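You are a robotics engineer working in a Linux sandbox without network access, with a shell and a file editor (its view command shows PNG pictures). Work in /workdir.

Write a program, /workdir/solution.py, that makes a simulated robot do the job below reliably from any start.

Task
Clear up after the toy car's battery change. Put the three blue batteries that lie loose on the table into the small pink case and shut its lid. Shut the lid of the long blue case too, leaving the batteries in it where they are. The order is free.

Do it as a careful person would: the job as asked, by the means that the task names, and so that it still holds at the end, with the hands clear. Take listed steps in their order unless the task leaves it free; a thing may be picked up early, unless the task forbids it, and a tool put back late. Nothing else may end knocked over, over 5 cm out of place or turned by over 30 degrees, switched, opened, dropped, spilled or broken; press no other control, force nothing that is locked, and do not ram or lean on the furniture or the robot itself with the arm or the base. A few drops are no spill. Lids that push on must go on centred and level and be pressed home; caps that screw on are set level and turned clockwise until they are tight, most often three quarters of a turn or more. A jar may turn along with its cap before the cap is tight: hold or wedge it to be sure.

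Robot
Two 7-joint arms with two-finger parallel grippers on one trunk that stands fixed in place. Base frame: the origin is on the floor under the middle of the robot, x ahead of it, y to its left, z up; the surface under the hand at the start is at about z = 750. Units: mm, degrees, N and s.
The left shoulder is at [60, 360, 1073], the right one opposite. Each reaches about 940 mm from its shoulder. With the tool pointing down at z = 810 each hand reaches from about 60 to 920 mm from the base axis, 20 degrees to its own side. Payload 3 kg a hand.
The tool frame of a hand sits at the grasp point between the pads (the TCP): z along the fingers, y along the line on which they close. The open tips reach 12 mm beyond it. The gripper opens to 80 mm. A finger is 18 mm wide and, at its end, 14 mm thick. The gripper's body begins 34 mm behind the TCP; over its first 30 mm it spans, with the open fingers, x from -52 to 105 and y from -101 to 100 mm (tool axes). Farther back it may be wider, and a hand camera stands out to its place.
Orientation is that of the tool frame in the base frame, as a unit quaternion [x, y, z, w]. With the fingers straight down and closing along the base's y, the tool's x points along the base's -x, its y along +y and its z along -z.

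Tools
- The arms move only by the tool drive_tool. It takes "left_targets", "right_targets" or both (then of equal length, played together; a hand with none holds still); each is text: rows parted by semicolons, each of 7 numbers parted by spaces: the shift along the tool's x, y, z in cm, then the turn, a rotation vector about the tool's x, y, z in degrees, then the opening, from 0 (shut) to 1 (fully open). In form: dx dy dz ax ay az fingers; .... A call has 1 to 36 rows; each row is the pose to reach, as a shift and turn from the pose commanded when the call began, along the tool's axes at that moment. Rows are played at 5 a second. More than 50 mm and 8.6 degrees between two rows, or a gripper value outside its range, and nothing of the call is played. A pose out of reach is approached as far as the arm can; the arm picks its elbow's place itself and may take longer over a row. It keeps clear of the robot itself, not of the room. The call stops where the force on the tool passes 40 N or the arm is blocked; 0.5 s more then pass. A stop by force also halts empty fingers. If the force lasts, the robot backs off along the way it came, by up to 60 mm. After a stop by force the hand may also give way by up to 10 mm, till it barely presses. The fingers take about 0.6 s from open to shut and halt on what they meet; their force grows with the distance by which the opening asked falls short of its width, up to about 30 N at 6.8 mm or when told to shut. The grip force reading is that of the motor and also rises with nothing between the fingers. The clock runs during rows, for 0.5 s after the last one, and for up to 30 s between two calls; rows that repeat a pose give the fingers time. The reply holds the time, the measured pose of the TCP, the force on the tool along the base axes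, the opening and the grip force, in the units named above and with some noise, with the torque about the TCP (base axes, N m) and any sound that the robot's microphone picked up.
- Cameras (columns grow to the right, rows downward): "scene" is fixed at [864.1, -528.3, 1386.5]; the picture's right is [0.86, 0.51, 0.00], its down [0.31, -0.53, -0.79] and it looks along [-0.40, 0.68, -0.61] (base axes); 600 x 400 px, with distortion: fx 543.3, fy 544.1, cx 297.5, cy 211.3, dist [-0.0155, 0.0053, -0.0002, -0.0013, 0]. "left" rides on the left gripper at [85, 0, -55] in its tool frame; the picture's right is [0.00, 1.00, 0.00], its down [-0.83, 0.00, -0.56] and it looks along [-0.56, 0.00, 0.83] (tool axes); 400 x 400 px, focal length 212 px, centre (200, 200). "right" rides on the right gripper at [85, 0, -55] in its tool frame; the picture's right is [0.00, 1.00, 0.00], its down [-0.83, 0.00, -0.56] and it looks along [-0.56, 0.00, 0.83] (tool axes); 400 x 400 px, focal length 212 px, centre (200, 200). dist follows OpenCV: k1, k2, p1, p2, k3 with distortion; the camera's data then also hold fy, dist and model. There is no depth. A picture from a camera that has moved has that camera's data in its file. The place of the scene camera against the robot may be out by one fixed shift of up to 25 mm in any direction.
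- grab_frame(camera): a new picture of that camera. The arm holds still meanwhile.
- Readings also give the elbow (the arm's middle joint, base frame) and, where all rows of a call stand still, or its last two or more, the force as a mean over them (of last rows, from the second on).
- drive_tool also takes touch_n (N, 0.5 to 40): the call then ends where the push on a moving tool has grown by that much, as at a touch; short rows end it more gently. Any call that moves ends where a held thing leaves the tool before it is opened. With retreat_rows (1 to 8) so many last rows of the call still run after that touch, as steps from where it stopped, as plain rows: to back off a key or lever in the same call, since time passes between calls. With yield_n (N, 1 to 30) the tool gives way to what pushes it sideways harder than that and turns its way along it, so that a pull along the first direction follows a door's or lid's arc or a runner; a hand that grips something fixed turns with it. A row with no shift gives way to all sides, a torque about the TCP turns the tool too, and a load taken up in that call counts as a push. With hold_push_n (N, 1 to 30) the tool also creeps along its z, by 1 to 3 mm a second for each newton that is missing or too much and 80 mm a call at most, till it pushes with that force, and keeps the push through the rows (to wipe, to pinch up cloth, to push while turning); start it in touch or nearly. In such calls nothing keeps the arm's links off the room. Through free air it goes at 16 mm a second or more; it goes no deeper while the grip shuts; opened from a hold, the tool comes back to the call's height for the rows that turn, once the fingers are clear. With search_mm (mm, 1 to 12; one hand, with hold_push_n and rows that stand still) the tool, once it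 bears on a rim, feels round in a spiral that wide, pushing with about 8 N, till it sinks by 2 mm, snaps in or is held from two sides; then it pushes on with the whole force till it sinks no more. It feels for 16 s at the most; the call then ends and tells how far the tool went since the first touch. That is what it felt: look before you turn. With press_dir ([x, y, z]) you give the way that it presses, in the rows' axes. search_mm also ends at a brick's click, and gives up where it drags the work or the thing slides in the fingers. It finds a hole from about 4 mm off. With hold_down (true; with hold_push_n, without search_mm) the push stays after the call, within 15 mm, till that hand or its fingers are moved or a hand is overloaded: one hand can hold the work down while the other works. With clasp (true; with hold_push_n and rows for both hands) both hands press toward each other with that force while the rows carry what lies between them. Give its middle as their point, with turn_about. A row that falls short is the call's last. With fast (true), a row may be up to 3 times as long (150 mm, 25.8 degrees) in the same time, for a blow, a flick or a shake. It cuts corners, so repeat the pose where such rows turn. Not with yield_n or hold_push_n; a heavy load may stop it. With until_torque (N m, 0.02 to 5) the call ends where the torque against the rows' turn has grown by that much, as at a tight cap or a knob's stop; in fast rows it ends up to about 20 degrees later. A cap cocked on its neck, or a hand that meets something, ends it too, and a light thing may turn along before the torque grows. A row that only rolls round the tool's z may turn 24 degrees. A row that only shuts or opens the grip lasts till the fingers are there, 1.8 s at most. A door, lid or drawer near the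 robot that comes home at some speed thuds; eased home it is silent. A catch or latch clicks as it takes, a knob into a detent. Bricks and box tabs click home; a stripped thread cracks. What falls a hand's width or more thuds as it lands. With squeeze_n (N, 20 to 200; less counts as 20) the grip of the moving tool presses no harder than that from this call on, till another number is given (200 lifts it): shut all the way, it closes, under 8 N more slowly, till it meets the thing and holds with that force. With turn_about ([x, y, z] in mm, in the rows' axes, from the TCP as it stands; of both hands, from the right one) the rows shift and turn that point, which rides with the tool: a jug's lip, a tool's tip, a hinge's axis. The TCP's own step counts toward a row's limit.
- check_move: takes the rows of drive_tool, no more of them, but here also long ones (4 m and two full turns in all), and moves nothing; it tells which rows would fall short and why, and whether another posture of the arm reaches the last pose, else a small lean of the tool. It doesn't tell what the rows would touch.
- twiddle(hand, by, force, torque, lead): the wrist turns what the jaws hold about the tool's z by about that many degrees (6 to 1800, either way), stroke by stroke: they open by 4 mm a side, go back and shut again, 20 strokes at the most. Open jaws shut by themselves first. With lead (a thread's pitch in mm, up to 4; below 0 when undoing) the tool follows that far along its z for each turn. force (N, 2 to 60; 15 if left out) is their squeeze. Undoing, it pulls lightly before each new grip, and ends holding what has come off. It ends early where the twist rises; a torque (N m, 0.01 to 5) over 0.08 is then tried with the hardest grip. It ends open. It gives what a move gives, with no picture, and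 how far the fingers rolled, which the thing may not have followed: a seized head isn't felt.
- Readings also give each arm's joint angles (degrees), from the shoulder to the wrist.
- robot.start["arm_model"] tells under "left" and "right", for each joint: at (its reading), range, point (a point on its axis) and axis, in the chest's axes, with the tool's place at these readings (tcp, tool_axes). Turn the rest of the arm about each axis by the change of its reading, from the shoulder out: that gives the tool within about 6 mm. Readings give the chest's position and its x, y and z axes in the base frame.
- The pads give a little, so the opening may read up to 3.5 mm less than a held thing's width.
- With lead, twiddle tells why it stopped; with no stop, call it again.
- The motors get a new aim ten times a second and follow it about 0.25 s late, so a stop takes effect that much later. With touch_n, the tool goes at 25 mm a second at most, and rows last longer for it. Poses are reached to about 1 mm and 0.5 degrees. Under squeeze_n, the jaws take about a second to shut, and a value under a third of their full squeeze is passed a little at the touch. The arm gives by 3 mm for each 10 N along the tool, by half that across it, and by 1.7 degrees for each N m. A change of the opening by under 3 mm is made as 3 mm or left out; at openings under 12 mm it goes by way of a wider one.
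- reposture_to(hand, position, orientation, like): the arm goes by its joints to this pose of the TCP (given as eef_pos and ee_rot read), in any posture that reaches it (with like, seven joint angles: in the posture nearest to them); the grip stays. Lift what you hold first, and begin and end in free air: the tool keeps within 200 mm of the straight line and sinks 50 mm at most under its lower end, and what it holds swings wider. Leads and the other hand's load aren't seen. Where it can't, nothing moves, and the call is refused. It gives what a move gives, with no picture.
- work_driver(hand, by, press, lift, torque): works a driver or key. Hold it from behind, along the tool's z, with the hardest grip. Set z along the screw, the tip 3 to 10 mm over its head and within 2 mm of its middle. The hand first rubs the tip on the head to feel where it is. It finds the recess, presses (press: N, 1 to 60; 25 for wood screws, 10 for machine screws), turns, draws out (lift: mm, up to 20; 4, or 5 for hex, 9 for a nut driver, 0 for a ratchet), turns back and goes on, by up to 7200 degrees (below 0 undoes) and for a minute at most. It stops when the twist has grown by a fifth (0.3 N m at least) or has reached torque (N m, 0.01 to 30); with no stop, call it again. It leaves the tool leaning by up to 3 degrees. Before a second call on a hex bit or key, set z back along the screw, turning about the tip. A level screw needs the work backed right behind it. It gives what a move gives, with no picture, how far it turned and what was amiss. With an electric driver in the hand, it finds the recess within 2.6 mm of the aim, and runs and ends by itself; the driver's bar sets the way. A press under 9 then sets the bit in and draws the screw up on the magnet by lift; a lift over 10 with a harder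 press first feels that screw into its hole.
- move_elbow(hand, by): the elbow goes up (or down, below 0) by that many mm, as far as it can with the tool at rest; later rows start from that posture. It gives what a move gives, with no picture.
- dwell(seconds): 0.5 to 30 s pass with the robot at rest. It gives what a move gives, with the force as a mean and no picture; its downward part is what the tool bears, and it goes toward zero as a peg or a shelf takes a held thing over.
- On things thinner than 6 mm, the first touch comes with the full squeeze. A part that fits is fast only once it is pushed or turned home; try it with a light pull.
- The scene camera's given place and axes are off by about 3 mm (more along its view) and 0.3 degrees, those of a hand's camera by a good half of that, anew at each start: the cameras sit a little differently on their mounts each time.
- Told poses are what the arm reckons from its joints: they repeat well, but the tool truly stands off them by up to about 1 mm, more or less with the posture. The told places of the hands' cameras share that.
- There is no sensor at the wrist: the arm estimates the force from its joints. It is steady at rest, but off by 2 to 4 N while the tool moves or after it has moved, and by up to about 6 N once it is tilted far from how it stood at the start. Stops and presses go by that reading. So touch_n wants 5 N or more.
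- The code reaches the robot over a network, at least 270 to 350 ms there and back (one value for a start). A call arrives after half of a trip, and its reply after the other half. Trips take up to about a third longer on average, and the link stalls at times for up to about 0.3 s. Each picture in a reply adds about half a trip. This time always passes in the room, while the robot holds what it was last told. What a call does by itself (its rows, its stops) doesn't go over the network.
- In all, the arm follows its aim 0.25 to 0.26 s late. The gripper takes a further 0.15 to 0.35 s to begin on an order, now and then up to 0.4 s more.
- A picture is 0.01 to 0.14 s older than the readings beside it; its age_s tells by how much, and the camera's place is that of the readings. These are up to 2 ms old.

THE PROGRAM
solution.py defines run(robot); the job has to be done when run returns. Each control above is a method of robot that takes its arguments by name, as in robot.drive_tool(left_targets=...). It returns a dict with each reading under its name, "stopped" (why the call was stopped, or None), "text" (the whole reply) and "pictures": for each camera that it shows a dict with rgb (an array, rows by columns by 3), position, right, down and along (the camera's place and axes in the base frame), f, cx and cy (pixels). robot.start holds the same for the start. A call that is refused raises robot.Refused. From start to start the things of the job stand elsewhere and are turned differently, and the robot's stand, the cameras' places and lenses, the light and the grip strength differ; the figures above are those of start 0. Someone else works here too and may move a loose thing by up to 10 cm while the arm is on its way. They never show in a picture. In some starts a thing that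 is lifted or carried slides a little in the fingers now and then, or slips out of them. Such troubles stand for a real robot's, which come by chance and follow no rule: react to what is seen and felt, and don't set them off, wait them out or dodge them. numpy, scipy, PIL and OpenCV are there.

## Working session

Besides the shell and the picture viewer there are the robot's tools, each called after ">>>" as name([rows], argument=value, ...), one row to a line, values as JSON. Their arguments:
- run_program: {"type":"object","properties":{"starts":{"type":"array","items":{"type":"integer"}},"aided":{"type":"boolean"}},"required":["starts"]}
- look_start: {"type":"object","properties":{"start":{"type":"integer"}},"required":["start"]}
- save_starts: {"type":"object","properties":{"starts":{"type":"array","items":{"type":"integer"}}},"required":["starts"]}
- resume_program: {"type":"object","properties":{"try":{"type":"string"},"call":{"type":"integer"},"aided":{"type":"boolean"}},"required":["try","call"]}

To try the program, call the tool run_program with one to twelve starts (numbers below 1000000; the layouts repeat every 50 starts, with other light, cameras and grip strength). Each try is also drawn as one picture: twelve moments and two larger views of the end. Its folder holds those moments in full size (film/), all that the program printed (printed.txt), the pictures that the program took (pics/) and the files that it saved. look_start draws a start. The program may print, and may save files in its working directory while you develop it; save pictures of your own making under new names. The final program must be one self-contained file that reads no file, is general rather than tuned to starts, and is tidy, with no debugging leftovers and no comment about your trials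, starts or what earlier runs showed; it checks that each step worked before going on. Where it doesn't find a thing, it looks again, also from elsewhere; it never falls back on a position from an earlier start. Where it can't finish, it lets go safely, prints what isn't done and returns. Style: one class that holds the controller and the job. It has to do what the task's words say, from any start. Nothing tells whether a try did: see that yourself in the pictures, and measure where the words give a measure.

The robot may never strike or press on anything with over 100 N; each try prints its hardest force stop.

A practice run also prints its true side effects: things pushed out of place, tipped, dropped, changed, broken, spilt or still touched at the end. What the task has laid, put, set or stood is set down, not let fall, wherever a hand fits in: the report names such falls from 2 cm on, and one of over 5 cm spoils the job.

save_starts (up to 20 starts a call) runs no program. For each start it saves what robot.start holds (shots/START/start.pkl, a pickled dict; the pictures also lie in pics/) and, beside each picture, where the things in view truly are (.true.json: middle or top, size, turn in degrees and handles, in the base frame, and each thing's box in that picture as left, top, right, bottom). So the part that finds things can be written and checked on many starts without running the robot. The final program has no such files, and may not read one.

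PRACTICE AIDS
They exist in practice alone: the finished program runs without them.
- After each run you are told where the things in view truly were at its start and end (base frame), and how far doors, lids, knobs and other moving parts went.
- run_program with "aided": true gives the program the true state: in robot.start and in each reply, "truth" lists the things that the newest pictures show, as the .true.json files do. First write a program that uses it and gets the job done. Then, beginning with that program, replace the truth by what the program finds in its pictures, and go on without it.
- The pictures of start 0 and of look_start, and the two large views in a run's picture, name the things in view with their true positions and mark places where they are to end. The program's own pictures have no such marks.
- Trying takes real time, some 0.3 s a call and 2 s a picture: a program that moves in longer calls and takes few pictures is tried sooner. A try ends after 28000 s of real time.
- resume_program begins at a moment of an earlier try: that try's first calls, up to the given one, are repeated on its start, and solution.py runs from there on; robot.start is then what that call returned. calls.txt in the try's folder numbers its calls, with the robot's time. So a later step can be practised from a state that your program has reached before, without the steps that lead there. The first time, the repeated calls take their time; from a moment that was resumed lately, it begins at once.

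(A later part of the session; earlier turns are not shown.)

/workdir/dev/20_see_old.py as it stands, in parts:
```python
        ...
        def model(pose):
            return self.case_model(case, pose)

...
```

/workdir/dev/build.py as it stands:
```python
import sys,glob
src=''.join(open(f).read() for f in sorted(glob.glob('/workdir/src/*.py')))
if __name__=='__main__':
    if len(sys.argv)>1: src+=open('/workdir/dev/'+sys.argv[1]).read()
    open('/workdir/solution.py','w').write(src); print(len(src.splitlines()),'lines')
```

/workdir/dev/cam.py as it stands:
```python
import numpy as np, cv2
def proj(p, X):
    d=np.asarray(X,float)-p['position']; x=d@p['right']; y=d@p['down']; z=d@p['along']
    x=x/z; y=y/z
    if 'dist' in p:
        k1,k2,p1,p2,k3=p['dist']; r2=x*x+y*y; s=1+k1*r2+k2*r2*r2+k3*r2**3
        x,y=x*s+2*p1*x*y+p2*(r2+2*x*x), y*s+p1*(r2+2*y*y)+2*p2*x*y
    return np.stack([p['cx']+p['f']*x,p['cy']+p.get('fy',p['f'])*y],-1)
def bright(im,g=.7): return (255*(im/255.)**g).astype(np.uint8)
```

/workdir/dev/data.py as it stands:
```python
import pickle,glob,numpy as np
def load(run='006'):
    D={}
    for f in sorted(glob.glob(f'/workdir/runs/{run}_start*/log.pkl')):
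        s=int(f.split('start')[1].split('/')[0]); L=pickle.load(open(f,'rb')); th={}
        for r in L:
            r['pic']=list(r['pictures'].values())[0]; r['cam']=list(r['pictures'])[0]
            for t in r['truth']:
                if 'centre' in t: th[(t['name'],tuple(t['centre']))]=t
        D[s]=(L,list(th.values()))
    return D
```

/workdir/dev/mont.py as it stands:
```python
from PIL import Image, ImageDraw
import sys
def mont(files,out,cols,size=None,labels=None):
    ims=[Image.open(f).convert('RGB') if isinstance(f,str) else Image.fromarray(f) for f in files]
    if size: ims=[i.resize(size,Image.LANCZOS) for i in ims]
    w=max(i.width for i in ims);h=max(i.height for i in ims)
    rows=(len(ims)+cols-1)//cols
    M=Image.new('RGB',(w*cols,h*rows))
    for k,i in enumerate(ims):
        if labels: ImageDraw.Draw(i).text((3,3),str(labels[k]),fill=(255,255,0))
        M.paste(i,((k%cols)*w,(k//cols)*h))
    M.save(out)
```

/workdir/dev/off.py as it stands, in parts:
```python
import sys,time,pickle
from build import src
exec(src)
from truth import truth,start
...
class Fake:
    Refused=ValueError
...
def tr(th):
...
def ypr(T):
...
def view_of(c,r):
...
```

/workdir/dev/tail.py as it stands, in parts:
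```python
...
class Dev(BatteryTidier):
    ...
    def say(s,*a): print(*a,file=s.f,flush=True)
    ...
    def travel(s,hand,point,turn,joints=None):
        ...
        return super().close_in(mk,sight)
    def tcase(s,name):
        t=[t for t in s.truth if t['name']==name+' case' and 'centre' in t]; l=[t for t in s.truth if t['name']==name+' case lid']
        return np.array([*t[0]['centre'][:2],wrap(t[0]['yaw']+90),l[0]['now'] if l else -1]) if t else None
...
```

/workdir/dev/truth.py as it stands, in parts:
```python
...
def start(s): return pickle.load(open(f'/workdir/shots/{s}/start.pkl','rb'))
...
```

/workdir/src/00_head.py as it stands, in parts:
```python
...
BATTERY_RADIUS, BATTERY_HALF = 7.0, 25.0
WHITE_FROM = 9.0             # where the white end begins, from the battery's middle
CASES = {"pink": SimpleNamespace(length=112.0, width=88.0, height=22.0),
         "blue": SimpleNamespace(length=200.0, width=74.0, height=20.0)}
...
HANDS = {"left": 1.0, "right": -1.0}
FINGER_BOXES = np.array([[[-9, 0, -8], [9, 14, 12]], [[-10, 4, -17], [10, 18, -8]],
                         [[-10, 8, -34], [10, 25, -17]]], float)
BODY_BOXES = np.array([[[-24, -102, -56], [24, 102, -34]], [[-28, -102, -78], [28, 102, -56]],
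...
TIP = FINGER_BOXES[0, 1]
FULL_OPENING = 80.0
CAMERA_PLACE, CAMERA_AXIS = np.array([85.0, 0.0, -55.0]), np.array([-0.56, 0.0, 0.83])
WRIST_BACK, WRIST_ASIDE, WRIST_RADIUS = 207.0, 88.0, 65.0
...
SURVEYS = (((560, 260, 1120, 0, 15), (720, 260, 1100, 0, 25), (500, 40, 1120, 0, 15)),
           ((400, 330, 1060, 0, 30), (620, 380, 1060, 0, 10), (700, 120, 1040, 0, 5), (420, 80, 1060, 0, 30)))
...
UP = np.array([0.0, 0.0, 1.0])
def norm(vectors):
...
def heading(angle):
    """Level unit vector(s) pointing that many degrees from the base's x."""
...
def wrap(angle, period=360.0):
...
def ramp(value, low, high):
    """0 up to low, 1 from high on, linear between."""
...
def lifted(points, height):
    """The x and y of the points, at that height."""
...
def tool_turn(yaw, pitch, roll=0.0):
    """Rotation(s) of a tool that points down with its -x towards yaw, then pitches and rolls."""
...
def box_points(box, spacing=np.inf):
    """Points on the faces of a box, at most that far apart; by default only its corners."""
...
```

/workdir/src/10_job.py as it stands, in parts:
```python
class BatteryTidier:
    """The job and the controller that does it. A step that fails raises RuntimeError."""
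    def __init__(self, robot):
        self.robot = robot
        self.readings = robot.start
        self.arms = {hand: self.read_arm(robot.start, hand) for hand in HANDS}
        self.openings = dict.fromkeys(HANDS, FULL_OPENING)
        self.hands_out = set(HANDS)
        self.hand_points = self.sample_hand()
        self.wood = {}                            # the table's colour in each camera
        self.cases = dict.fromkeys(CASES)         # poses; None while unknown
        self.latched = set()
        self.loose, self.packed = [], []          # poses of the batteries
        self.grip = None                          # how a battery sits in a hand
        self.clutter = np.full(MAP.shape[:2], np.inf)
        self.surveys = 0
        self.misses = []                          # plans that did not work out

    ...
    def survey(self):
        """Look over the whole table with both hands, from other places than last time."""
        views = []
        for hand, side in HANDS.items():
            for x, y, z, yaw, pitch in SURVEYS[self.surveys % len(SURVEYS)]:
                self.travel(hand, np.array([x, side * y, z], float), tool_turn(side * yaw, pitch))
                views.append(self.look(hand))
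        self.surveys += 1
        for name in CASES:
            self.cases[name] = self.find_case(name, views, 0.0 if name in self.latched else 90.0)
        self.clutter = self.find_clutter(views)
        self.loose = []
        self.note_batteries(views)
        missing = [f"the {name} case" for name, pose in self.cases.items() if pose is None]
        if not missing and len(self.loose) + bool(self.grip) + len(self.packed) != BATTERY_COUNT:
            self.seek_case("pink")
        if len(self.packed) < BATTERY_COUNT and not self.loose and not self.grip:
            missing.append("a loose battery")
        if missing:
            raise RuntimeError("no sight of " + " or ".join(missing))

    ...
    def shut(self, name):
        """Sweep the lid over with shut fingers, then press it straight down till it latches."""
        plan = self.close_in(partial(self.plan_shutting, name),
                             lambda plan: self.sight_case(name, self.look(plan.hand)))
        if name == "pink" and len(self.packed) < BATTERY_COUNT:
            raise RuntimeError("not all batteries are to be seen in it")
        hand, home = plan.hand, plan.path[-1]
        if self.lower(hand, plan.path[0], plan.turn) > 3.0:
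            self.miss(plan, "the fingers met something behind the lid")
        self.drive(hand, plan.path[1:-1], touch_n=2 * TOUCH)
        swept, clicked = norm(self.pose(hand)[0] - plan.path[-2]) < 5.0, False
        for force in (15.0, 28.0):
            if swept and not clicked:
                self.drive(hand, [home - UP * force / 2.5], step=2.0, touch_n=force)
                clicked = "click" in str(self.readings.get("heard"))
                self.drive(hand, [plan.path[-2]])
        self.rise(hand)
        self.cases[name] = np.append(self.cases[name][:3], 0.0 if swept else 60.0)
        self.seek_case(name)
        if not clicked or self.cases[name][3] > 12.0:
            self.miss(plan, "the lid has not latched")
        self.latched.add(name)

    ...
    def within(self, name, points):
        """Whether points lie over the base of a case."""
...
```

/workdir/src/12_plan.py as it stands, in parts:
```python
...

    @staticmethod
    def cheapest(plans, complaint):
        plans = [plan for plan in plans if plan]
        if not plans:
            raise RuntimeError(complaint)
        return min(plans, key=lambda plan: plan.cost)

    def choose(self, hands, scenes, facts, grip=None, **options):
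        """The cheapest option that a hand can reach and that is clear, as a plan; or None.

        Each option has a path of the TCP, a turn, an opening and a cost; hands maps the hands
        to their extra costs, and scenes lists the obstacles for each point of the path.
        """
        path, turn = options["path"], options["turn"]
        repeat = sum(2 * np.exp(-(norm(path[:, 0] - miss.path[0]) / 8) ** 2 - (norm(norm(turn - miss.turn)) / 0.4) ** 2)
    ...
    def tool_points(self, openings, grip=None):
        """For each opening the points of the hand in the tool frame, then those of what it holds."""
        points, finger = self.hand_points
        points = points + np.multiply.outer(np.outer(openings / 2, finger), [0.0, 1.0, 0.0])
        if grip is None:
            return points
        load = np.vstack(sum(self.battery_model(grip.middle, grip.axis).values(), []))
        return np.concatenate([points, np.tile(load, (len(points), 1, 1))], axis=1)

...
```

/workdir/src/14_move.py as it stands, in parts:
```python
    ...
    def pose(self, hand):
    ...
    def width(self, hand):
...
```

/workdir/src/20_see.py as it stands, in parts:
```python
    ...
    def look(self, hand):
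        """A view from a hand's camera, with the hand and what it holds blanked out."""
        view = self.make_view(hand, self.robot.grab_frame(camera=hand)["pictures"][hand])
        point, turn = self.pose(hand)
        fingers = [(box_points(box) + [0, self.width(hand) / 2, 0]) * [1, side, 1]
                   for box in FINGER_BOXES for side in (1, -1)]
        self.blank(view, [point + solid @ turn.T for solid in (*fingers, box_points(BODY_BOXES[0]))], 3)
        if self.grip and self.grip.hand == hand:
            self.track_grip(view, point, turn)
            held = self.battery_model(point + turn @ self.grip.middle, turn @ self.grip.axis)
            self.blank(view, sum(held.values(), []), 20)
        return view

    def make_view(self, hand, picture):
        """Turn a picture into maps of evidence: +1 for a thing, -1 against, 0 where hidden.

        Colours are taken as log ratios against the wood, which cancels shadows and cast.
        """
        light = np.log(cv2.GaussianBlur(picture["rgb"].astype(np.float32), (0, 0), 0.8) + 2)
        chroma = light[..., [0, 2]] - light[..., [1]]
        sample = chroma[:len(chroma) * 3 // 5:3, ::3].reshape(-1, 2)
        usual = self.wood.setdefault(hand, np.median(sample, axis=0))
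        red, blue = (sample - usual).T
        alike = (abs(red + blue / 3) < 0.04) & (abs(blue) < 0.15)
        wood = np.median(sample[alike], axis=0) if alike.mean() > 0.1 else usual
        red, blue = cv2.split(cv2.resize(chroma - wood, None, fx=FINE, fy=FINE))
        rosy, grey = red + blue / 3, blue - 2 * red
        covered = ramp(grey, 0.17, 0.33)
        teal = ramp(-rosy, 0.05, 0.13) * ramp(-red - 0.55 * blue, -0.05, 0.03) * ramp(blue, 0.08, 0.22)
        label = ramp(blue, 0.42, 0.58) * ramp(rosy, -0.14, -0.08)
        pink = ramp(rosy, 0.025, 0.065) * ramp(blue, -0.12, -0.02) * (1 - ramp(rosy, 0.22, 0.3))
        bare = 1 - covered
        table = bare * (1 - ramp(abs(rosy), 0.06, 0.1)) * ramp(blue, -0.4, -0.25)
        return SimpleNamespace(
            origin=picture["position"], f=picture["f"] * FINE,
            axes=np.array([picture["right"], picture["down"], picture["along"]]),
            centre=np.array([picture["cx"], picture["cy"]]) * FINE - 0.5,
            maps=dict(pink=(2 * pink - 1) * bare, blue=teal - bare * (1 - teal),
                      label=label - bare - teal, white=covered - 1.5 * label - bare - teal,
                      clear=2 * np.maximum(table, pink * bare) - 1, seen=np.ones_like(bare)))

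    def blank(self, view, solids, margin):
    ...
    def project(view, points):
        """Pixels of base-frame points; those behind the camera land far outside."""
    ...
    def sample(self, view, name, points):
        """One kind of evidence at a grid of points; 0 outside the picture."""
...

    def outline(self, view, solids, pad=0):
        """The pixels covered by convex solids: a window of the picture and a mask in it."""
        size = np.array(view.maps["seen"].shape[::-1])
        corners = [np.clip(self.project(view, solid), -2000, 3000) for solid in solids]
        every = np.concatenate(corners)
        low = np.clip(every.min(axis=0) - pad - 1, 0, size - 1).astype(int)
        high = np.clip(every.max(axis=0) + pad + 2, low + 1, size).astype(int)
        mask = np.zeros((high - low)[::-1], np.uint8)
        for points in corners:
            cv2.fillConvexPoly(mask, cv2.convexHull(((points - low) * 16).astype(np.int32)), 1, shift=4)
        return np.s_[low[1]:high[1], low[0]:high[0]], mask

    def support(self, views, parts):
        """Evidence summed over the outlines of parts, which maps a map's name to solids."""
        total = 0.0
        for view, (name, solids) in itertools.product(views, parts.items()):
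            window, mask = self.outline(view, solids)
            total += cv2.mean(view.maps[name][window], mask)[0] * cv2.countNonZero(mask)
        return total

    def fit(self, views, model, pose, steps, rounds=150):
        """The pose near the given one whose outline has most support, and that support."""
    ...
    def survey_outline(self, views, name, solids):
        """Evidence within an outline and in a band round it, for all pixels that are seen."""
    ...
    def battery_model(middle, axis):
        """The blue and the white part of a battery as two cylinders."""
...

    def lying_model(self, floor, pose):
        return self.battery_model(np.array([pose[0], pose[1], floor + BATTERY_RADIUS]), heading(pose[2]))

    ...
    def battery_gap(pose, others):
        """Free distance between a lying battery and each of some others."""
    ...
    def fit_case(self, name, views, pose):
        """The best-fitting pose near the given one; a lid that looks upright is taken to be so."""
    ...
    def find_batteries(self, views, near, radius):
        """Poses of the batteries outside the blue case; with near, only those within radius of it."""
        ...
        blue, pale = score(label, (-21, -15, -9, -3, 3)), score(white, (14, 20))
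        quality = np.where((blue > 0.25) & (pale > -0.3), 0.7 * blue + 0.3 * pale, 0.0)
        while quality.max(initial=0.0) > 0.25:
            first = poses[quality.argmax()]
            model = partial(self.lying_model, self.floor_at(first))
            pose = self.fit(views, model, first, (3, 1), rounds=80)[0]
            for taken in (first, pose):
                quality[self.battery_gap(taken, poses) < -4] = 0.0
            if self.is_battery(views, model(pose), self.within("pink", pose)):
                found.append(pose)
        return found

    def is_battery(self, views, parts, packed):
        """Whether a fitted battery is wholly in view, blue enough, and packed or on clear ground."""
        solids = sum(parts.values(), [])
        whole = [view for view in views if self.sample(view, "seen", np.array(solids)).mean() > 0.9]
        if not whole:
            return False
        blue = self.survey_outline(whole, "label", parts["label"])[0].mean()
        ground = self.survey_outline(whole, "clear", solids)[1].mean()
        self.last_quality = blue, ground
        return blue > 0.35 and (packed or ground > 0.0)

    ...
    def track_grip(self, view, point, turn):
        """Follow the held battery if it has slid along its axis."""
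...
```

```bash
cd /workdir/runs/007_start0; grep -v '^  travel' log.txt | sed 's/ J \[[^]]*\]//' | cut -c1-230 | sed -n '18,125p'
```

```text
    loose [760.4 153.7  97. ] [601.9 202.1  40.1] [733.1  33.3 343. ] packed 0.69/0.99 0.72/1.00 0.74/1.00 0.20/-0.94x 0.44/-1.00x true [763 151 757  96   0] [604 200 757  41   0] [733  32 757 -16   0]
== shut the blue case
  PLAN right [ 644.6 -199.3  839. ] [ 0.  0. -0.] cost 0.3 open 0 drop 0.0  cpu 0.1
#15 repos r 34.5 [644.9, -199.7, 933.7] [ 0.  0. -0.] F [-1.6, 0.3, 2.1] w 79.9  
#16 pic6 right
    refit blue [ 572.  -200.6    0.4   90. ] true [ 570. -200.    0.   90.] match 0.89
#17 drive r 37.9 [645.2, -199.9, 904.2] [ 0. -0.  0.] F [-0.4, 0.3, 5.2] w 0.0  
#18 pic7 right
    refit blue [ 572.1 -200.5    0.2   90. ] true [ 570. -200.    0.   90.] match 0.88
#19 drive r 42.7 [645.5, -200.0, 839.3] [ 0. -0. -0.] F [-0.8, 0.3, 4.0] w 0.0  
#20 drive r 47.8 [551.8, -200.4, 804.9] [ 0. -0. -0.] F [0.7, 1.8, 3.3] w 0.0  
#21 drive r 50.7 [552.2, -200.6, 789.1] [ 0. -0. -0.] F [-3.7, -1.7, 14.3] w 0.0  {'heard': 'click'}
#22 drive r 51.7 [551.8, -201.0, 799.9] [ 0. -0. -0.] F [0.0, -2.7, 2.6] w 0.0  
#23 drive r 54.3 [551.7, -201.3, 933.9] [ 0.  0. -0.] F [0.5, -3.0, 0.4] w 0.0  
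#24 repos r 56.3 [563.2, -200.7, 949.9] [ 0. 20. -0.] F [-0.6, -1.2, 0.1] w 0.0  
#25 pic8 right
    refit blue [ 572.2 -200.     0.2    7.5] true [ 570. -200.    0.   -0.] match 0.95
== pick up battery 1
  PLAN right [732.   33.6 765.2] [-17. -10.  -0.] cost 0.4 open 32 drop 0.0  cpu 1.5
#26 repos r 60.5 [732.0, 33.3, 934.7] [-17. -10.   0.] F [-0.5, -1.5, 1.1] w 0.0  
#27 pic9 right
    loose [601.9 202.1  40.1] [736.1  30.8 343.8] [763.9 151.   94.5] packed 0.89/1.00 0.86/0.92 true [763 151 757  96   0] [604 200 757  41   0] [733  32 757 -16   0]
#28 drive r 67.0 [735.4, 31.2, 830.8] [-16. -10.   0.] F [-0.6, 0.0, 2.4] w 32.0  
#29 pic10 right
    loose [601.9 202.1  40.1] [763.9 151.   94.5] [738.6  30.2 344.5] packed 0.77/0.98 9.00/9.00x true [763 151 757  96   0] [604 200 757  41   0] [733  32 757 -16   0]
#30 drive r 72.0 [737.0, 31.0, 765.0] [-16. -10.  -0.] F [-1.0, 0.8, 2.8] w 32.0  
#31 drive r 73.5 [737.0, 31.0, 765.0] [-16. -10.  -0.] F [-1.2, 0.8, 2.8] w 13.0  
#32 drive r 76.6 [736.9, 30.8, 937.4] [-16. -10.  -0.] F [-0.1, 1.4, -0.3] w 13.0  
== put the battery down
  PLAN right [584.   72.3 771. ] [134. -15.  -0.] cost 1.8 open 14 drop 2.2 pink cpu 0.5
#33 repos r 81.8 [583.9, 72.4, 938.5] [134. -15.  -0.] F [0.9, -0.7, 1.3] w 13.0  
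#34 pic11 right
    grip [-0.3 -0.   8.2] slide 11.0 tilt 5 true [6.7 0.1 7. ] 6
    refit pink [562.3  60.8 134.   90. ] true [563.  58. 134.  90.] match 0.90
    loose [601.9 202.1  40.1] [763.9 151.   94.5] packed true [763 151 757  96   0] [604 200 757  41   0] [587  69 930 133   6]
  PLAN right [590.8  63.6 769. ] [134. -10.  -0.] cost 1.3 open 14 drop 0.0 pink cpu 0.3
#35 repos r 83.9 [591.1, 63.4, 937.2] [134. -10.   0.] F [-0.3, 0.1, 1.6] w 13.0  
#36 pic12 right
    grip [-11.1   0.   10.1] slide 0.0 tilt 0 true [5.8 0.3 7.3] 2
    refit pink [561.9  60.8 133.8  90. ] true [563.  58. 134.  90.] match 0.89
    loose [601.9 202.1  40.1] [763.9 151.   94.5] packed true [763 151 757  96   0] [604 200 757  41   0] [594  60 929 134   2]
#37 drive r 90.4 [590.4, 63.5, 834.2] [134. -10.   0.] F [0.6, 0.3, 3.7] w 13.0  
#38 pic13 right
    grip [-11.1   0.   10.1] slide -1.0 tilt -0 true [ 6.4 -0.1  7.2] 2
    refit pink [562.1  60.9 134.2  90. ] true [563.  58. 134.  90.] match 0.89
    loose [601.9 202.1  40.1] [763.9 151.   94.5] packed true [763 151 757  96   0] [604 200 757  41   0] [594  60 826 134   2]
#39 drive r 94.2 [590.9, 63.5, 787.0] [134. -10.  -0.] F [-0.4, -1.2, 1.8] w 13.0 stopped in row 6 (right hand): the force on the tool changed by as much as was asked; the  
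#40 drive r 97.0 [589.8, 63.4, 936.8] [134. -10.  -0.] F [-0.5, -0.1, 1.2] w 13.0  
!! put the battery down RuntimeError('the battery or a finger came to rest too high')
== put the battery down
  PLAN right [558.4  32.5 769. ] [134. -10.  -0.] cost 1.3 open 14 drop 0.0 pink cpu 0.2
#41 repos r 98.6 [558.6, 32.7, 936.7] [135. -10.   0.] F [1.4, 1.9, 0.3] w 13.0  
#42 pic14 right
    grip [-11.1   0.   10.1] slide 0.0 tilt 0 true [6.3 0.2 6.7] 2
    refit pink [562.2  60.9 134.   90. ] true [563.  58. 134.  90.] match 0.91
    loose [601.9 202.1  40.1] [763.9 151.   94.5] packed true [763 151 757  96   0] [604 200 757  41   0] [562  29 929 134   2]
#43 drive r 105.0 [558.6, 32.1, 834.6] [134. -10.  -0.] F [-2.1, -1.6, 2.5] w 13.0  
#44 pic15 right
    grip [-11.1   0.   10.1] slide -2.0 tilt 0 true [6.5 0.4 6.6] 2
    refit pink [562.5  60.5 133.8  90. ] true [563.  58. 134.  90.] match 0.88
    loose [601.9 202.1  40.1] [763.9 151.   94.5] packed true [763 151 757  96   0] [604 200 757  41   0] [562  28 827 134   2]
#45 drive r 109.0 [558.3, 32.0, 786.9] [133. -10.   0.] F [0.0, 0.0, 2.5] w 13.0 stopped in row 7 (right hand): the force on the tool changed by as much as was asked; the  
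#46 drive r 111.8 [558.4, 31.8, 937.0] [133. -10.   0.] F [0.7, -0.7, 0.7] w 13.0  
!! put the battery down RuntimeError('the battery or a finger came to rest too high')
== put the battery down
  PLAN right [555.4  36.8 769. ] [150. -10.  -0.] cost 2.3 open 14 drop 0.0 pink cpu 0.7
#47 repos r 113.9 [555.5, 36.1, 937.0] [149. -10.  -0.] F [0.8, -2.1, 1.6] w 13.0  
#48 pic16 right
    grip [-11.1   0.   10.1] slide -2.0 tilt 0 true [5.7 0.  9.1] 4
    refit pink [562.5  60.7 134.2  90. ] true [563.  58. 134.  90.] match 0.89
    loose [601.9 202.1  40.1] [763.9 151.   94.5] packed true [763 151 757  96   0] [604 200 757  41   0] [559  34 927 150   4]
#49 drive r 120.3 [556.4, 37.4, 833.9] [151. -10.  -0.] F [-0.3, -1.4, 1.6] w 13.0  
#50 pic17 right
    grip [-11.1   0.   10.1] slide -3.0 tilt -0 true [5.8 0.3 8. ] 4
    refit pink [562.5  61.  133.8  90. ] true [563.  58. 134.  90.] match 0.89
    loose [601.9 202.1  40.1] [763.9 151.   94.5] packed true [763 151 757  96   0] [604 200 757  41   0] [560  35 825 151   4]
#51 drive r 125.5 [555.3, 38.1, 770.2] [150. -10.   0.] F [0.1, -1.8, 4.3] w 13.0 stopped in row 12 (right hand): the force on the tool changed by as much as was asked; the 
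#52 drive r 126.5 [555.1, 38.3, 772.2] [150. -10.   0.] F [-0.2, -1.1, 2.1] w 13.0  
#53 drive r 128.0 [555.1, 38.4, 772.2] [150. -10.   0.] F [-0.2, -1.2, 2.5] w 19.1  
#54 drive r 130.9 [553.6, 37.7, 935.7] [150. -10.   0.] F [0.2, -0.7, 1.4] w 19.1  
#55 pic18 right
    refit pink [562.2  60.7 134.   90. ] true [564.  58. 134.  90.] match 0.89
    loose [763.9 151.   94.5] [604.5 202.1  43.2] packed [557.3  37.9 150.6] 0.84/1.00 0.88/0.98 true [763 151 757  96   0] [604 200 757  41   0] [559  35 761 150   4]
== pick up battery 2
  PLAN right [603.6 201.3 765.2] [ 43. -10.  -0.] cost 1.1 open 32 drop 0.0  cpu 1.4
#56 repos r 137.2 [603.8, 200.6, 934.9] [ 43. -10.  -0.] F [0.0, -0.2, 2.6] w 19.1  
#57 pic19 right
    loose [765.4 151.4  95.4] [606.9 201.7  41.7] packed [557.3  37.9 150.6] 0.91/0.96 0.88/0.98 true [763 151 757  96   0] [604 200 757  41   0] [559  35 761 150   4]
#58 drive r 143.9 [605.9, 201.1, 830.5] [ 42. -10.  -0.] F [-0.4, -0.8, 3.9] w 32.0  
#59 pic20 right
    loose [767.3 151.9  93.5] [609.4 203.8  40.9] [767.5 151.9  94.1] packed [557.3  37.9 150.6] 0.88/0.92 0.80/0.98 0.88/0.91 true [763 151 757  96   0] [604 200 757  41   0] [559  35 761 150   4]
#60 drive r 149.0 [609.0, 202.8, 765.6] [ 41. -10.   0.] F [-1.6, 1.3, 2.9] w 32.0  
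#61 drive r 150.6 [609.0, 202.7, 765.6] [ 41. -10.   0.] F [-1.6, 1.2, 3.0] w 13.0  
#62 drive r 153.6 [609.0, 202.1, 938.1] [ 41. -10.   0.] F [-1.8, 0.3, 0.1] w 13.0  
== put the battery down
  PLAN right [581.9  76.3 773.6] [134. -20.  -0.] cost 1.8 open 14 drop 4.3 pink cpu 0.4
#63 repos r 157.7 [582.1, 75.9, 941.4] [134. -20.  -0.] F [1.0, -1.3, 1.8] w 13.0  
#64 pic21 right
    grip [0.5 0.  8.6] slide 11.0 tilt 10 true [ 7.1 -0.1  7.4] 10
    refit pink [562.7  61.1 134.2  90. ] true [564.  58. 134.  90.] match 0.82
    loose [767.3 151.9  93.5] [767.5 151.9  94.1] packed [557.3  38.7 149.7] 0.87/0.96 true [763 151 757  96   0] [585  73 932 134  10] [559  35 761 150   4]
  PLAN right [586.3  67.9 769.6] [118. -10.  -0.] cost 2.3 open 14 drop 0.0 pink cpu 0.4
#65 repos r 160.6 [586.4, 67.7, 938.3] [118. -10.  -0.] F [0.9, 0.7, 3.4] w 13.0  
#66 pic22 right
    grip [-10.3   0.   10.5] slide -2.0 tilt 0 true [7.8 0.4 8.1] 2
    refit pink [563.2  60.6 134.   90. ] true [564.  58. 134.  90.] match 0.84
    loose [767.3 151.9  93.5] [767.5 151.9  94.1] packed [558.6  37.8 150.2] 0.91/0.97 true [763 151 757  96   0] [589  62 929 118   2] [559  35 761 150   4]
#67 drive r 167.2 [586.7, 68.0, 833.8] [118. -10.   0.] F [2.3, 0.0, 2.7] w 13.0  
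```

```bash
cd /workdir/dev; cat > ov.py <<'EOF'
from off import *
from mont import mont
from cam import bright
def pics(run): return pickle.load(open(f'/workdir/runs/{run}/pics.pkl','rb'))
def draw(c,v,im,solids,col):
    for s in solids:
        p=c.project(v,s); cv2.polylines(im,[cv2.convexHull((p*16).astype(np.int32))],True,col,1,cv2.LINE_AA,4)
def big(r): return cv2.resize(bright(r['pictures'][r['cam']]['rgb']),None,fx=2,fy=2,interpolation=cv2.INTER_CUBIC)
def ev(m): return np.dstack([np.clip(-m,0,1)*200,np.clip(m,0,1)*255,np.zeros_like(m)]).astype(np.uint8)
def prime(P):
    c=BatteryTidier(Fake(start(0)))
    for r in P[:6]: view_of(c,r)
    return c
def truebat(c,t):
    ax=heading(t['yaw']); return c.battery_model(np.array(t['centre']),ax)
EOF
python - <<'EOF'
from ov import *
P=pics('007_start0'); c=prime(P); out=[]
for i in (10,11,12,21):
    r=P[i]; v=view_of(c,r); im=big(r)
    for t in r['truth']:
        if t['name']=='toy car battery': draw(c,v,im,sum(truebat(c,t).values(),[]),(255,0,0))
    w=np.s_[300:660,260:540]
    out+=[im[w],ev(v.maps['label'])[w],ev(v.maps['white'])[w]]
mont(out,'m1.png',6)
EOF
```

```text
(no output)
```

View /workdir/dev/m1.png

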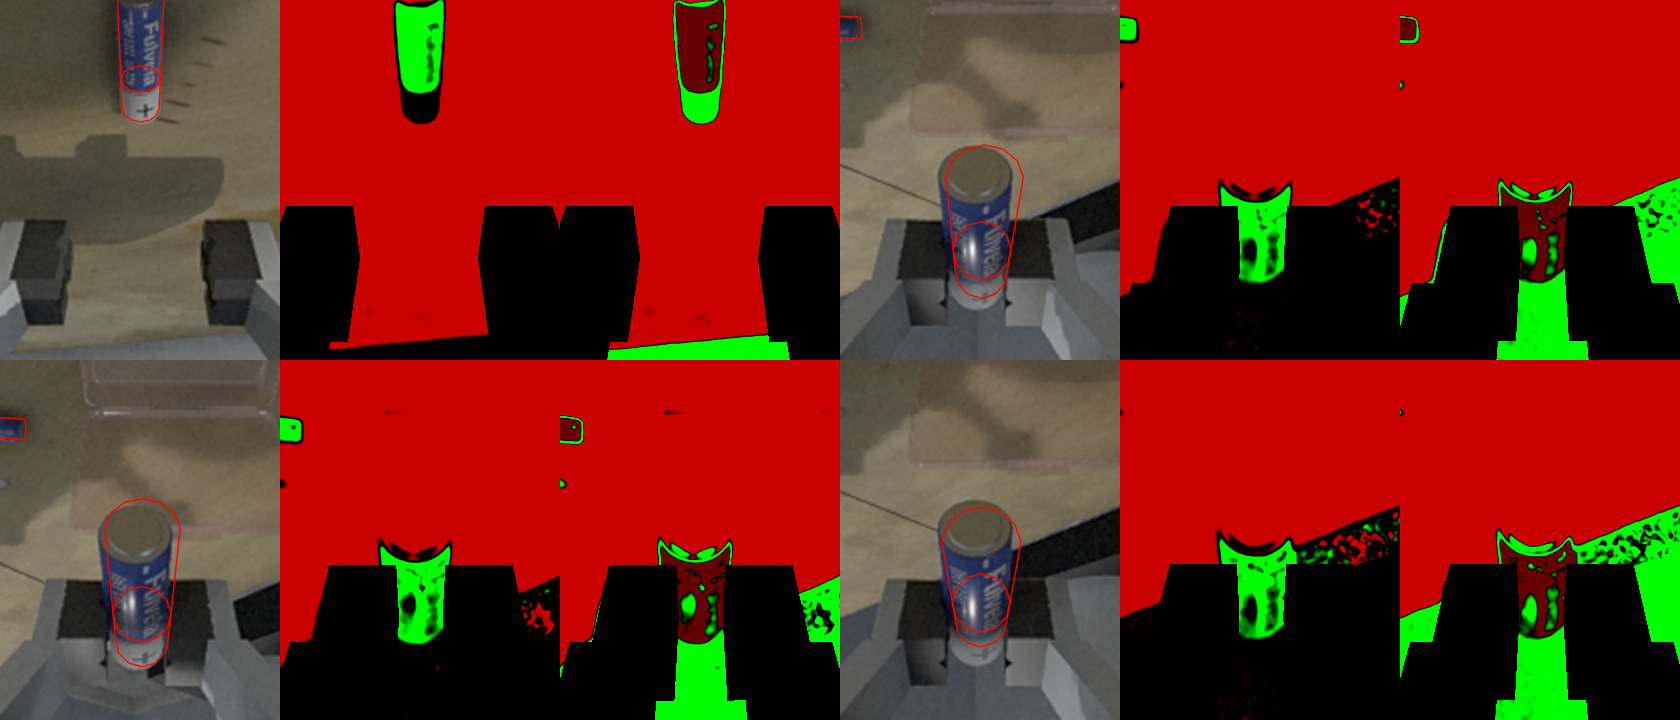

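```bash
cd /workdir/src; python - <<'EOF'
s=open('20_see.py').read()
a=s.index('    def outline('); b=s.index('    def support(')
s=s[:a]+'''    def outline(self, view, solids, pad=0):
        """The pixels covered by convex solids: a window of the picture and a mask in it.

        A solid given as two rings is a tube, of which only the outer side counts.
        """
        size = np.array(view.maps["seen"].shape[::-1])
        corners = [np.clip(self.project(view, solid.reshape(-1, 3)), -2000, 3000) for solid in solids]
        every = np.concatenate(corners)
        low = np.clip(every.min(axis=0) - pad - 1, 0, size - 1).astype(int)
        high = np.clip(every.max(axis=0) + pad + 2, low + 1, size).astype(int)
        mask = np.zeros((high - low)[::-1], np.uint8)
        for solid, points in zip(solids, corners):
            points = ((points - low) * 16).astype(np.int32)
            cv2.fillConvexPoly(mask, cv2.convexHull(points), 1, shift=4)
            for end in (0, 1) if solid.ndim == 3 else ():
                if (view.origin - solid[end, 0]) @ (solid[end, 0] - solid[1 - end, 0]) > 0:
                    cv2.fillConvexPoly(mask, points.reshape(2, -1, 2)[end], 0, shift=4)
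        return np.s_[low[1]:high[1], low[0]:high[0]], mask

'''+s[b:]
a=s.index('    @staticmethod\n    def battery_model('); b=s.index('    def lying_model(')
s=s[:a]+'''    @staticmethod
    def battery_rings(middle, axis, stations=(-BATTERY_HALF, WHITE_FROM, BATTERY_HALF)):
        """Rings of points round a battery: at its foot, where blue meets white, and at its top."""
        side = np.cross(axis, UP)
        side /= norm(side)
        ring = middle + BATTERY_RADIUS * heading(np.arange(0, 360, 30))[:, :2] @ [side, np.cross(axis, side)]
        return np.array([ring + axis * at for at in stations])

    def battery_model(self, middle, axis):
        """The blue and the white part of a battery as tubes; its bright ends mirror the room."""
        rings = self.battery_rings(middle, axis, (1 - BATTERY_HALF, WHITE_FROM, BATTERY_HALF - 2))
        return {"label": [rings[:2]], "white": [rings[1:]]}

'''+s[b:]
s=s.replace('''            held = self.battery_model(point + turn @ self.grip.middle, turn @ self.grip.axis)
            self.blank(view, sum(held.values(), []), 20)''','''            held = self.battery_rings(point + turn @ self.grip.middle, turn @ self.grip.axis)
            self.blank(view, [held.reshape(-1, 3)], 20)''')
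s=s.replace('''        solids = sum(parts.values(), [])
        whole = [view for view in views if self.sample(view, "seen", np.array(solids)).mean() > 0.9]''','''        rings = np.concatenate(parts["label"] + parts["white"])
        whole = [view for view in views if self.sample(view, "seen", rings).mean() > 0.9]''')
s=s.replace('''ground = self.survey_outline(whole, "clear", solids)[1].mean()''','''ground = self.survey_outline(whole, "clear", [rings.reshape(-1, 3)])[1].mean()''')
s=s.replace('''            if self.is_battery(views, model(pose), self.within("pink", pose)):
                found.append(pose)''','''            apart = not found or self.battery_gap(pose, np.array(found)).min() > -4
            if apart and self.is_battery(views, model(pose), self.within("pink", pose)):
                found.append(pose)''')
open('20_see.py','w').write(s)
s=open('12_plan.py').read()
s=s.replace("load = np.vstack(sum(self.battery_model(grip.middle, grip.axis).values(), []))","load = self.battery_rings(grip.middle, grip.axis, np.linspace(-1, 1, 5) * BATTERY_HALF).reshape(-1, 3)")
open('12_plan.py','w').write(s)
EOF
cd ../dev; cat > tbias.py <<'EOF'
from ov import *
P=pics(sys.argv[1]); c=prime(P)
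for i,r in enumerate(P[6:],6):
    c.grip=None; v=view_of(c,r); c.cases=r['cases']; p,T=c.pose(r['cam']); o=[]
    for t in r['truth']:
        if t['name']!='toy car battery': continue
        m=np.array(t['centre'])
        if m[2]>780:
            if r['grip']:
                g=c.grip=r['grip']; g.middle=(m-p)@T*[1,0,1]; c.track_grip(v,p,T); o.append('held slide %.0f axis %.0f'%(c.last_slide,g.axis[0]))
        elif norm(m[:2]-p[:2])<60:
            f=c.find_batteries([v],m,20)
            if f: o.append('%s z%.0f err(tool) %s %.1f'%(r['cam'],p[2],lifted(f[0][:2]-m[:2],0)@T,wrap(f[0][2]-t['yaw'])))
    if o: print(i,*o)
EOF
python tbias.py 007_start0
```

```text
9 right z935 err(tool) [-0.6 -0.3  0.1] -0.0
10 right z831 err(tool) [ 0.  -0.2  0. ] 0.5
11 held slide 0 axis -1
12 held slide 0 axis -1
13 held slide 0 axis -1
14 held slide -1 axis -1
15 held slide -1 axis -1
16 held slide 0 axis -1
17 held slide -1 axis -1
18 right z936 err(tool) [ 0.1 -1.7 -0. ] -0.9
19 right z935 err(tool) [-0.7 -0.5  0.1] -0.2
20 right z830 err(tool) [-0.7 -0.7  0.1] 0.3
21 held slide 0 axis -1 right z941 err(tool) [-0.5 -2.1  0.2] -0.5
22 held slide 0 axis -1 right z938 err(tool) [-0.8 -2.   0.1] 1.1
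23 held slide 1 axis -1 right z834 err(tool) [-1.2 -2.2  0.2] -0.3
24 right z936 err(tool) [-0.5 -0.9  0.1] 1.5 right z936 err(tool) [ -9.8 -38.7   1.6] -30.5
25 left z935 err(tool) [ 1.8  2.9 -0.3] -0.9
26 left z831 err(tool) [ 3.   2.6 -0.5] -0.2
27 held slide 6 axis 1 left z942 err(tool) [ 2.6  3.7 -1.2] -0.1 left z942 err(tool) [ 13.4 -33.3  -6.4] -32.1
28 held slide 8 axis 1 left z942 err(tool) [-4.4 39.8 -2.2] 32.0 left z942 err(tool) [ 3.1  1.6 -2. ] -0.0
29 held slide 6 axis 1 left z838 err(tool) [ 3.7  4.2 -2.7] 0.3 left z838 err(tool) [ 11.3 -34.   -2.5] -31.7
30 held slide 7 axis 1 left z941 err(tool) [ 3.   4.3 -0.1] 0.0 left z941 err(tool) [ 11.4 -32.  -11.4] -32.0
31 held slide 10 axis 1 left z837 err(tool) [ 3.8  4.2 -0.4] 0.2 left z837 err(tool) [ 12.2 -32.1 -11.7] -31.8
32 held slide 8 axis 1 left z939 err(tool) [11.4 38.5 -8.7] 31.0 left z939 err(tool) [ 3.3  1.9 -1.4] -1.0
33 held slide 9 axis 1 left z837 err(tool) [ 4.9  2.7 -2. ] 0.3 left z837 err(tool) [ -3.1 -34.1   4.7] -31.7
34 held slide 8 axis 1 left z943 err(tool) [-4.4 40.1 -2.7] 31.9 left z943 err(tool) [ 2.9  2.6 -1.7] -0.1
35 held slide 8 axis 1 left z939 err(tool) [ 4.1  3.3 -1.1] 0.2 left z939 err(tool) [  4.5 -34.9  -1.2] -31.8
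36 held slide 9 axis 1 left z835 err(tool) [ 4.6  3.6 -1.2] -0.0 left z835 err(tool) [  5.1 -34.6  -1.3] -32.0
37 held slide 8 axis 1
38 held slide 8 axis 1 left z941 err(tool) [ 10.1  37.8 -12.2] 31.8 left z941 err(tool) [ 3.6  1.6 -1.7] -0.2
39 held slide 8 axis 1 left z837 err(tool) [ 5.4  2.7 -2.5] -0.3 left z837 err(tool) [ -1.  -33.5   8. ] -32.3
40 held slide 7 axis 1
41 held slide 6 axis 1
42 held slide 6 axis 1
43 left z936 err(tool) [ 2.7  3.5 -0.5] 0.4
```

```bash
cd /workdir/dev; python - <<'EOF'
from ov import *
from data import load
D=load(); out=[]
for s,(L,th) in list(D.items())[:8]:
    c=BatteryTidier(Fake(start(0)))
    for h in HANDS:
        R=[r for r in L if r['tag']=='survey' and r['cam']==h]
        vs=[c.make_view(h,r['pic']) for r in R]
        m=np.max([np.maximum(v.maps['clear'],v.maps['blue']) for v in vs],axis=0)
        im=big(R[-1]); e=ev(-m)
        w=np.s_[480:660,60:260]
        out+=[im[w],e[w]]
mont(out,'m1.png',8)
EOF
```

```text
(no output)
```

View /workdir/dev/m1.png

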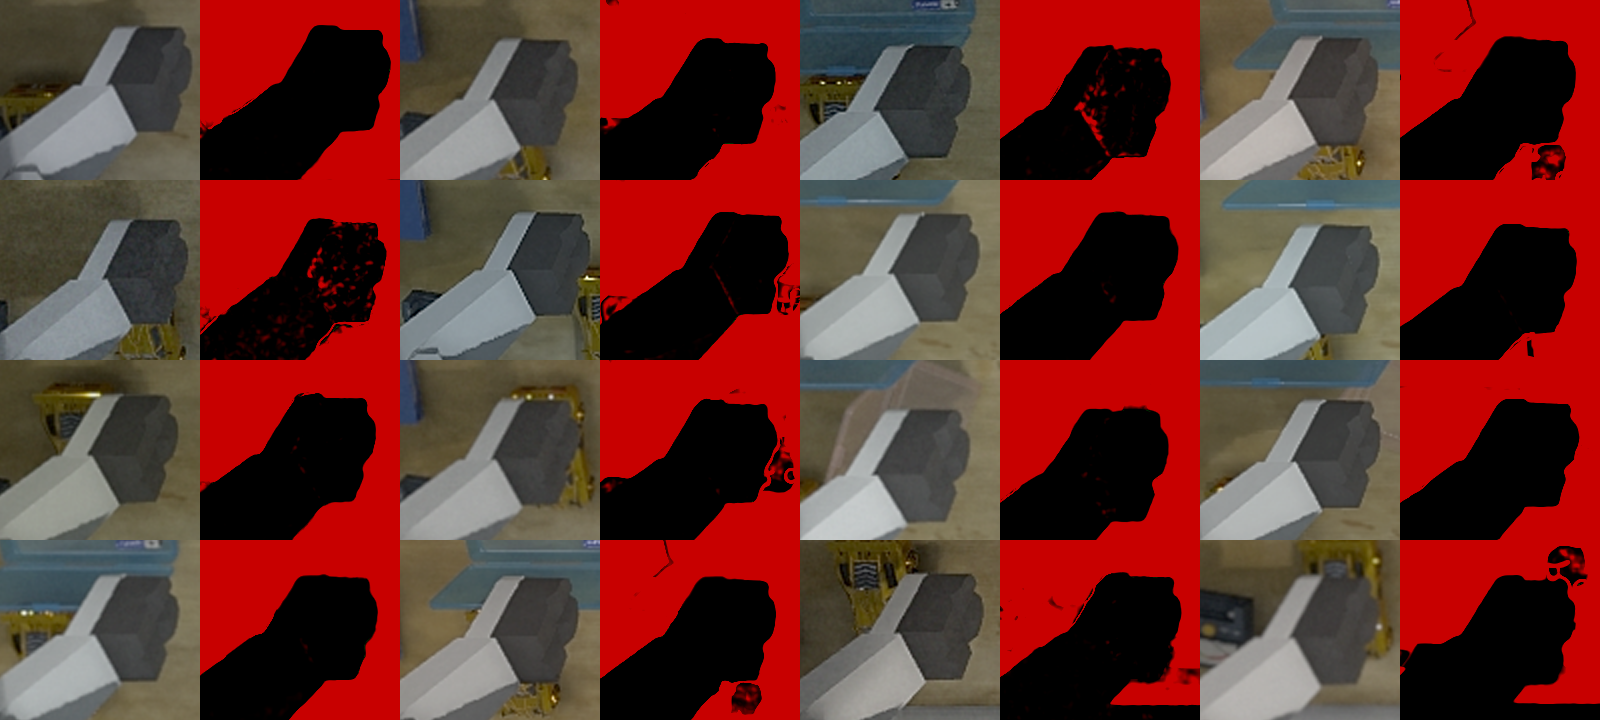

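```bash
cd /workdir/dev; cat > calib.py <<'EOF'
from ov import *
from data import load
D=load(); C=[]
for s,(L,th) in D.items():
    c=BatteryTidier(Fake(start(0)))
    for h in HANDS:
        R=[r for r in L if r['tag']=='survey' and r['cam']==h]
        vs=[c.make_view(h,r['pic']) for r in R]
        m=np.max([np.maximum(v.maps['clear'],v.maps['blue']) for v in vs],axis=0)
        c.readings=R[-1]['state']; p,T=c.pose(h); v=vs[-1]
        e=1-2*np.maximum(m,0); e[int(c.project(v,p+T@[9,0,-14])[1]):]=0
        v.maps=dict(hand=e,seen=e); C.append((s,h,v,p,T,c.width(h)))
def model(sh,p,T,w,d):
    xh,y0,y1,z0,z1,ya,yb,yc=sh
    tip=box_points(np.array([[-xh,y0,z0],[xh,y1,z1]])); fl=np.array([[x,y,z] for x in(-xh,xh) for y,z in((ya,z0),(y1,z0),(yb,-24),(yc,-24))])
    return {'hand':[p+((f+[0,w/2,0])*[1,sg,1]-d)@T.T for f in(tip,fl) for sg in(1,-1)]}
sh=np.array([9,0,14,-6,11,9,14,26.])
for it in range(5):
    ds=np.array([c.fit([v],partial(model,sh,p,T,w),[0,0,0],(2,.7))[0] for s,h,v,p,T,w in C])
    print('mean',ds.mean(0),'sd',ds.std(0)); ds0=ds-ds.mean(0)
    f=lambda q:-sum(c.support([v],model(q,p,T,w,d)) for (s,h,v,p,T,w),d in zip(C,ds0))
    r=optimize.minimize(f,sh,method='Nelder-Mead',options=dict(initial_simplex=sh+np.vstack([np.zeros(8),np.eye(8)]),maxfev=400)); sh=r.x; print(sh,r.fun)
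pickle.dump({(s,h):d for (s,h,*_),d in zip(C,ds)},open('ds.pkl','wb'))
E=[]
for s,(L,th) in D.items():
    c=BatteryTidier(Fake(start(0))); P,B,bats=tr(th); c.cases=dict(pink=P,blue=B)
    for r in L:
        v=view_of(c,r)
        if r['tag'] not in('bat','hover','pink','blue'): continue
        p,T=c.pose(r['cam']); d=[d for (s2,h,*_),d in zip(C,ds) if (s2,h)==(s,r['cam'])][0]; o=[]
        for k in (0,1):
            if k: v.origin=v.origin+T@d
            if r['tag']=='bat':
                b=bats[norm(bats[:,:2]-p[:2]).argmin()]; f=c.find_batteries([v],b,10); o.append(f[0][:2]-b[:2] if f else [np.nan]*2)
            else:
                n,q=('blue',B) if r['tag']=='blue' else ('pink',P); o.append(c.fit_case(n,[v],q)[:2]-q[:2])
        E.append((r['tag'],[(lifted(np.array(x),0)@T)[:2] for x in o]))
for tag in('bat','hover','pink','blue'):
    e=np.array([o for t,o in E if t==tag]); print(tag,len(e),'raw mean',np.nanmean(e[:,0],0),'sd',np.nanstd(e[:,0],0),'| cal mean',np.nanmean(e[:,1],0),'sd',np.nanstd(e[:,1],0),'max',np.nanmax(abs(e[:,1]),0))
EOF
OMP_NUM_THREADS=1 python calib.py
```

```text
mean [-1.3 -0.5  2.2] sd [1.3 1.1 1.8]
[ 8.1  0.5 15.2 -4.7  9.8  7.5 13.2 31.6] -476321.81684422493
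mean [-0.  -0.3 -0.1] sd [1.4 1.2 1.6]
[ 8.1  0.5 15.2 -4.6  9.9  7.3 13.6 31.9] -482409.97963136435
mean [ 0.1 -0.3 -0. ] sd [1.4 1.2 1.7]
[ 7.9  0.5 15.3 -4.5  9.9  6.5 14.3 32. ] -482724.5100774169
mean [ 0.  -0.3  0. ] sd [1.4 1.2 1.7]
[ 7.9  0.4 15.3 -4.5  9.9  6.5 14.7 32.2] -482830.25668269396
mean [-0.  -0.3  0. ] sd [1.4 1.2 1.7]
[ 7.9  0.4 15.3 -4.6  9.9  6.6 15.  32.3] -482747.54119831324
bat 35 raw mean [ 0.8 -0.1] sd [1.4 1. ] | cal mean [ 0.5 -0.4] sd [0.8 0.6] max [1.7 2.1]
hover 10 raw mean [-1.3  0.2] sd [1.5 1. ] | cal mean [-1.2 -0.2] sd [0.7 0.5] max [2.5 1.2]
pink 21 raw mean [-0.5  0.2] sd [1.4 1.1] | cal mean [-0.6 -0.2] sd [0.8 0.8] max [2.4 1.9]
blue 12 raw mean [-1.2  0.2] sd [1.1 1.6] | cal mean [-1.1 -0.1] sd [0.5 0.7] max [2.3 1.1]
```

```bash
cd /workdir/src; python - <<'EOF'
s=open('00_head.py').read()
s=s.replace('''[[-10, 4, -17], [10, 18, -8]],
                         [[-10, 8, -34], [10, 25, -17]]], float)''','''[[-10, 4, -18], [10, 18, -8]],
                         [[-10, 8, -34], [10, 27, -18]]], float)''')
s=s.replace('''FULL_OPENING = 80.0
''','''FINGER_SHAPE = np.array([[(0.4, 9.9), (15.3, 9.9), (15.3, -4.6), (0.4, -4.6)],      # (y, z) as it is seen
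                         [(6.6, -4.6), (15.3, -4.6), (32.3, -24.0), (15.0, -24.0)]])
FULL_OPENING = 80.0
''')
open('00_head.py','w').write(s)
s=open('10_job.py').read()
s=s.replace('''            for x, y, z, yaw, pitch in SURVEYS[self.surveys % len(SURVEYS)]:
                self.travel(hand, np.array([x, side * y, z], float), tool_turn(side * yaw, pitch))
                views.append(self.look(hand))
''','''            poses = SURVEYS[self.surveys % len(SURVEYS)]
            for x, y, z, yaw, pitch in poses:
                self.travel(hand, np.array([x, side * y, z], float), tool_turn(side * yaw, pitch))
                views.append(self.look(hand))
            if hand not in self.mounts:
                self.calibrate(hand, views[-len(poses):])
''')
s=s.replace('''        self.cases = dict.fromkeys(CASES) ''','''        self.mounts = {}                          # how far each camera sits off its told place
        self.cases = dict.fromkeys(CASES) ''')
s=s.replace("self.cases[name][3] > 12.0","self.cases[name][3] > 15.0")
open('10_job.py','w').write(s)
s=open('20_see.py').read()
s=s.replace('''        point, turn = self.pose(hand)
        fingers = [''','''        point, turn = self.pose(hand)
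        view.turn, view.origin = turn, view.origin + turn @ self.mounts.get(hand, np.zeros(3))
        fingers = [''')
s=s.replace('''    def make_view(self''','''    def calibrate(self, hand, views):
        """Find how the camera sits on its mount from the outline of the fingers, and mend the views."""
        point, turn = self.pose(hand)
        outline = 1 - 2 * np.max([view.backdrop for view in views], axis=0)
        outline[int(self.project(views[-1], point + turn @ [TIP[0], 0, -14])[1]):] = 0.0
        view = SimpleNamespace(**{**vars(views[-1]), "maps": dict(seen=outline)})
        fingers = [np.array([(x, side * (y + self.width(hand) / 2), z) for x in (-8, 8) for y, z in shape])
                   for shape in FINGER_SHAPE for side in (1, -1)]
        shift = self.fit([view], lambda shift: dict(seen=[point + (part - shift) @ turn.T for part in fingers]),
                         np.zeros(3), (2, 0.7))[0]
        self.mounts[hand] = shift * (norm(shift) < 9.0)
        for view in views:
            view.origin = view.origin + view.turn @ self.mounts[hand]

    def make_view(self''')
s=s.replace('''        table = bare * (1 - ramp(abs(rosy), 0.06, 0.1)) * ramp(blue, -0.4, -0.25)
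''','''        clear = bare * np.maximum(pink, (1 - ramp(abs(rosy), 0.06, 0.1)) * ramp(blue, -0.4, -0.25))
''')
s=s.replace("clear=2 * np.maximum(table, pink * bare) - 1","clear=2 * clear - 1")
s=s.replace('''            maps=dict(pink=''','''            backdrop=np.maximum(2 * clear - 1, teal),
            maps=dict(pink=''')
open('20_see.py','w').write(s)
EOF
cd ../dev; python - <<'EOF'
s=open('tail.py').read()
s=s.replace("    def tcase(s,name):","    def calibrate(s,h,v):\n        super().calibrate(h,v); s.say('   mount',h,s.mounts[h])\n    def tcase(s,name):")
open('tail.py','w').write(s)
s=open('ov.py').read()
s=s.replace("    for r in P[:6]: view_of(c,r)\n","    for k in (0,3): c.calibrate(P[k]['cam'],[view_of(c,r) for r in P[k:k+3]])\n")
open('ov.py','w').write(s)
EOF
python tbias.py 007_start0 | cut -c1-70 | sed -n '1,3p;15,26p'; python build.py tail.py
```

```text
9 right z935 err(tool) [ 0.8  0.3 -0.1] -0.8
10 right z831 err(tool) [ 1.3  0.6 -0.2] 0.5
11 held slide -1 axis -1
23 held slide 0 axis -1 right z834 err(tool) [ 0.  -1.2  0. ] 0.4
24 right z936 err(tool) [ 1.2 -0.3 -0.2] -0.9 right z936 err(tool) [ -
25 left z935 err(tool) [ 0.3  0.2 -0.1] 0.4
26 left z831 err(tool) [ 0.6 -0.1 -0.1] -1.0
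27 held slide 1 axis 1 left z942 err(tool) [ 2.   0.7 -0.9] 0.2 left z
28 held slide 1 axis 1 left z942 err(tool) [-4.9 37.3 -1.6] 32.0 left 
29 held slide 0 axis 1 left z838 err(tool) [ 1.9  0.9 -1.2] -0.1 left 
30 held slide 0 axis 1 left z941 err(tool) [ 2.3  1.1 -0.6] 0.5 left z
31 held slide 2 axis 1 left z837 err(tool) [ 2.4  0.9 -0.6] 0.7 left z
32 held slide 1 axis 1 left z939 err(tool) [10.6 36.3 -8.2] 31.7 left 
33 held slide 2 axis 1 left z837 err(tool) [ 2.6 -0.5 -0.9] 0.3 left z
34 held slide 2 axis 1 left z943 err(tool) [-5.  37.6 -2.1] 32.0 left 
1117 lines
```

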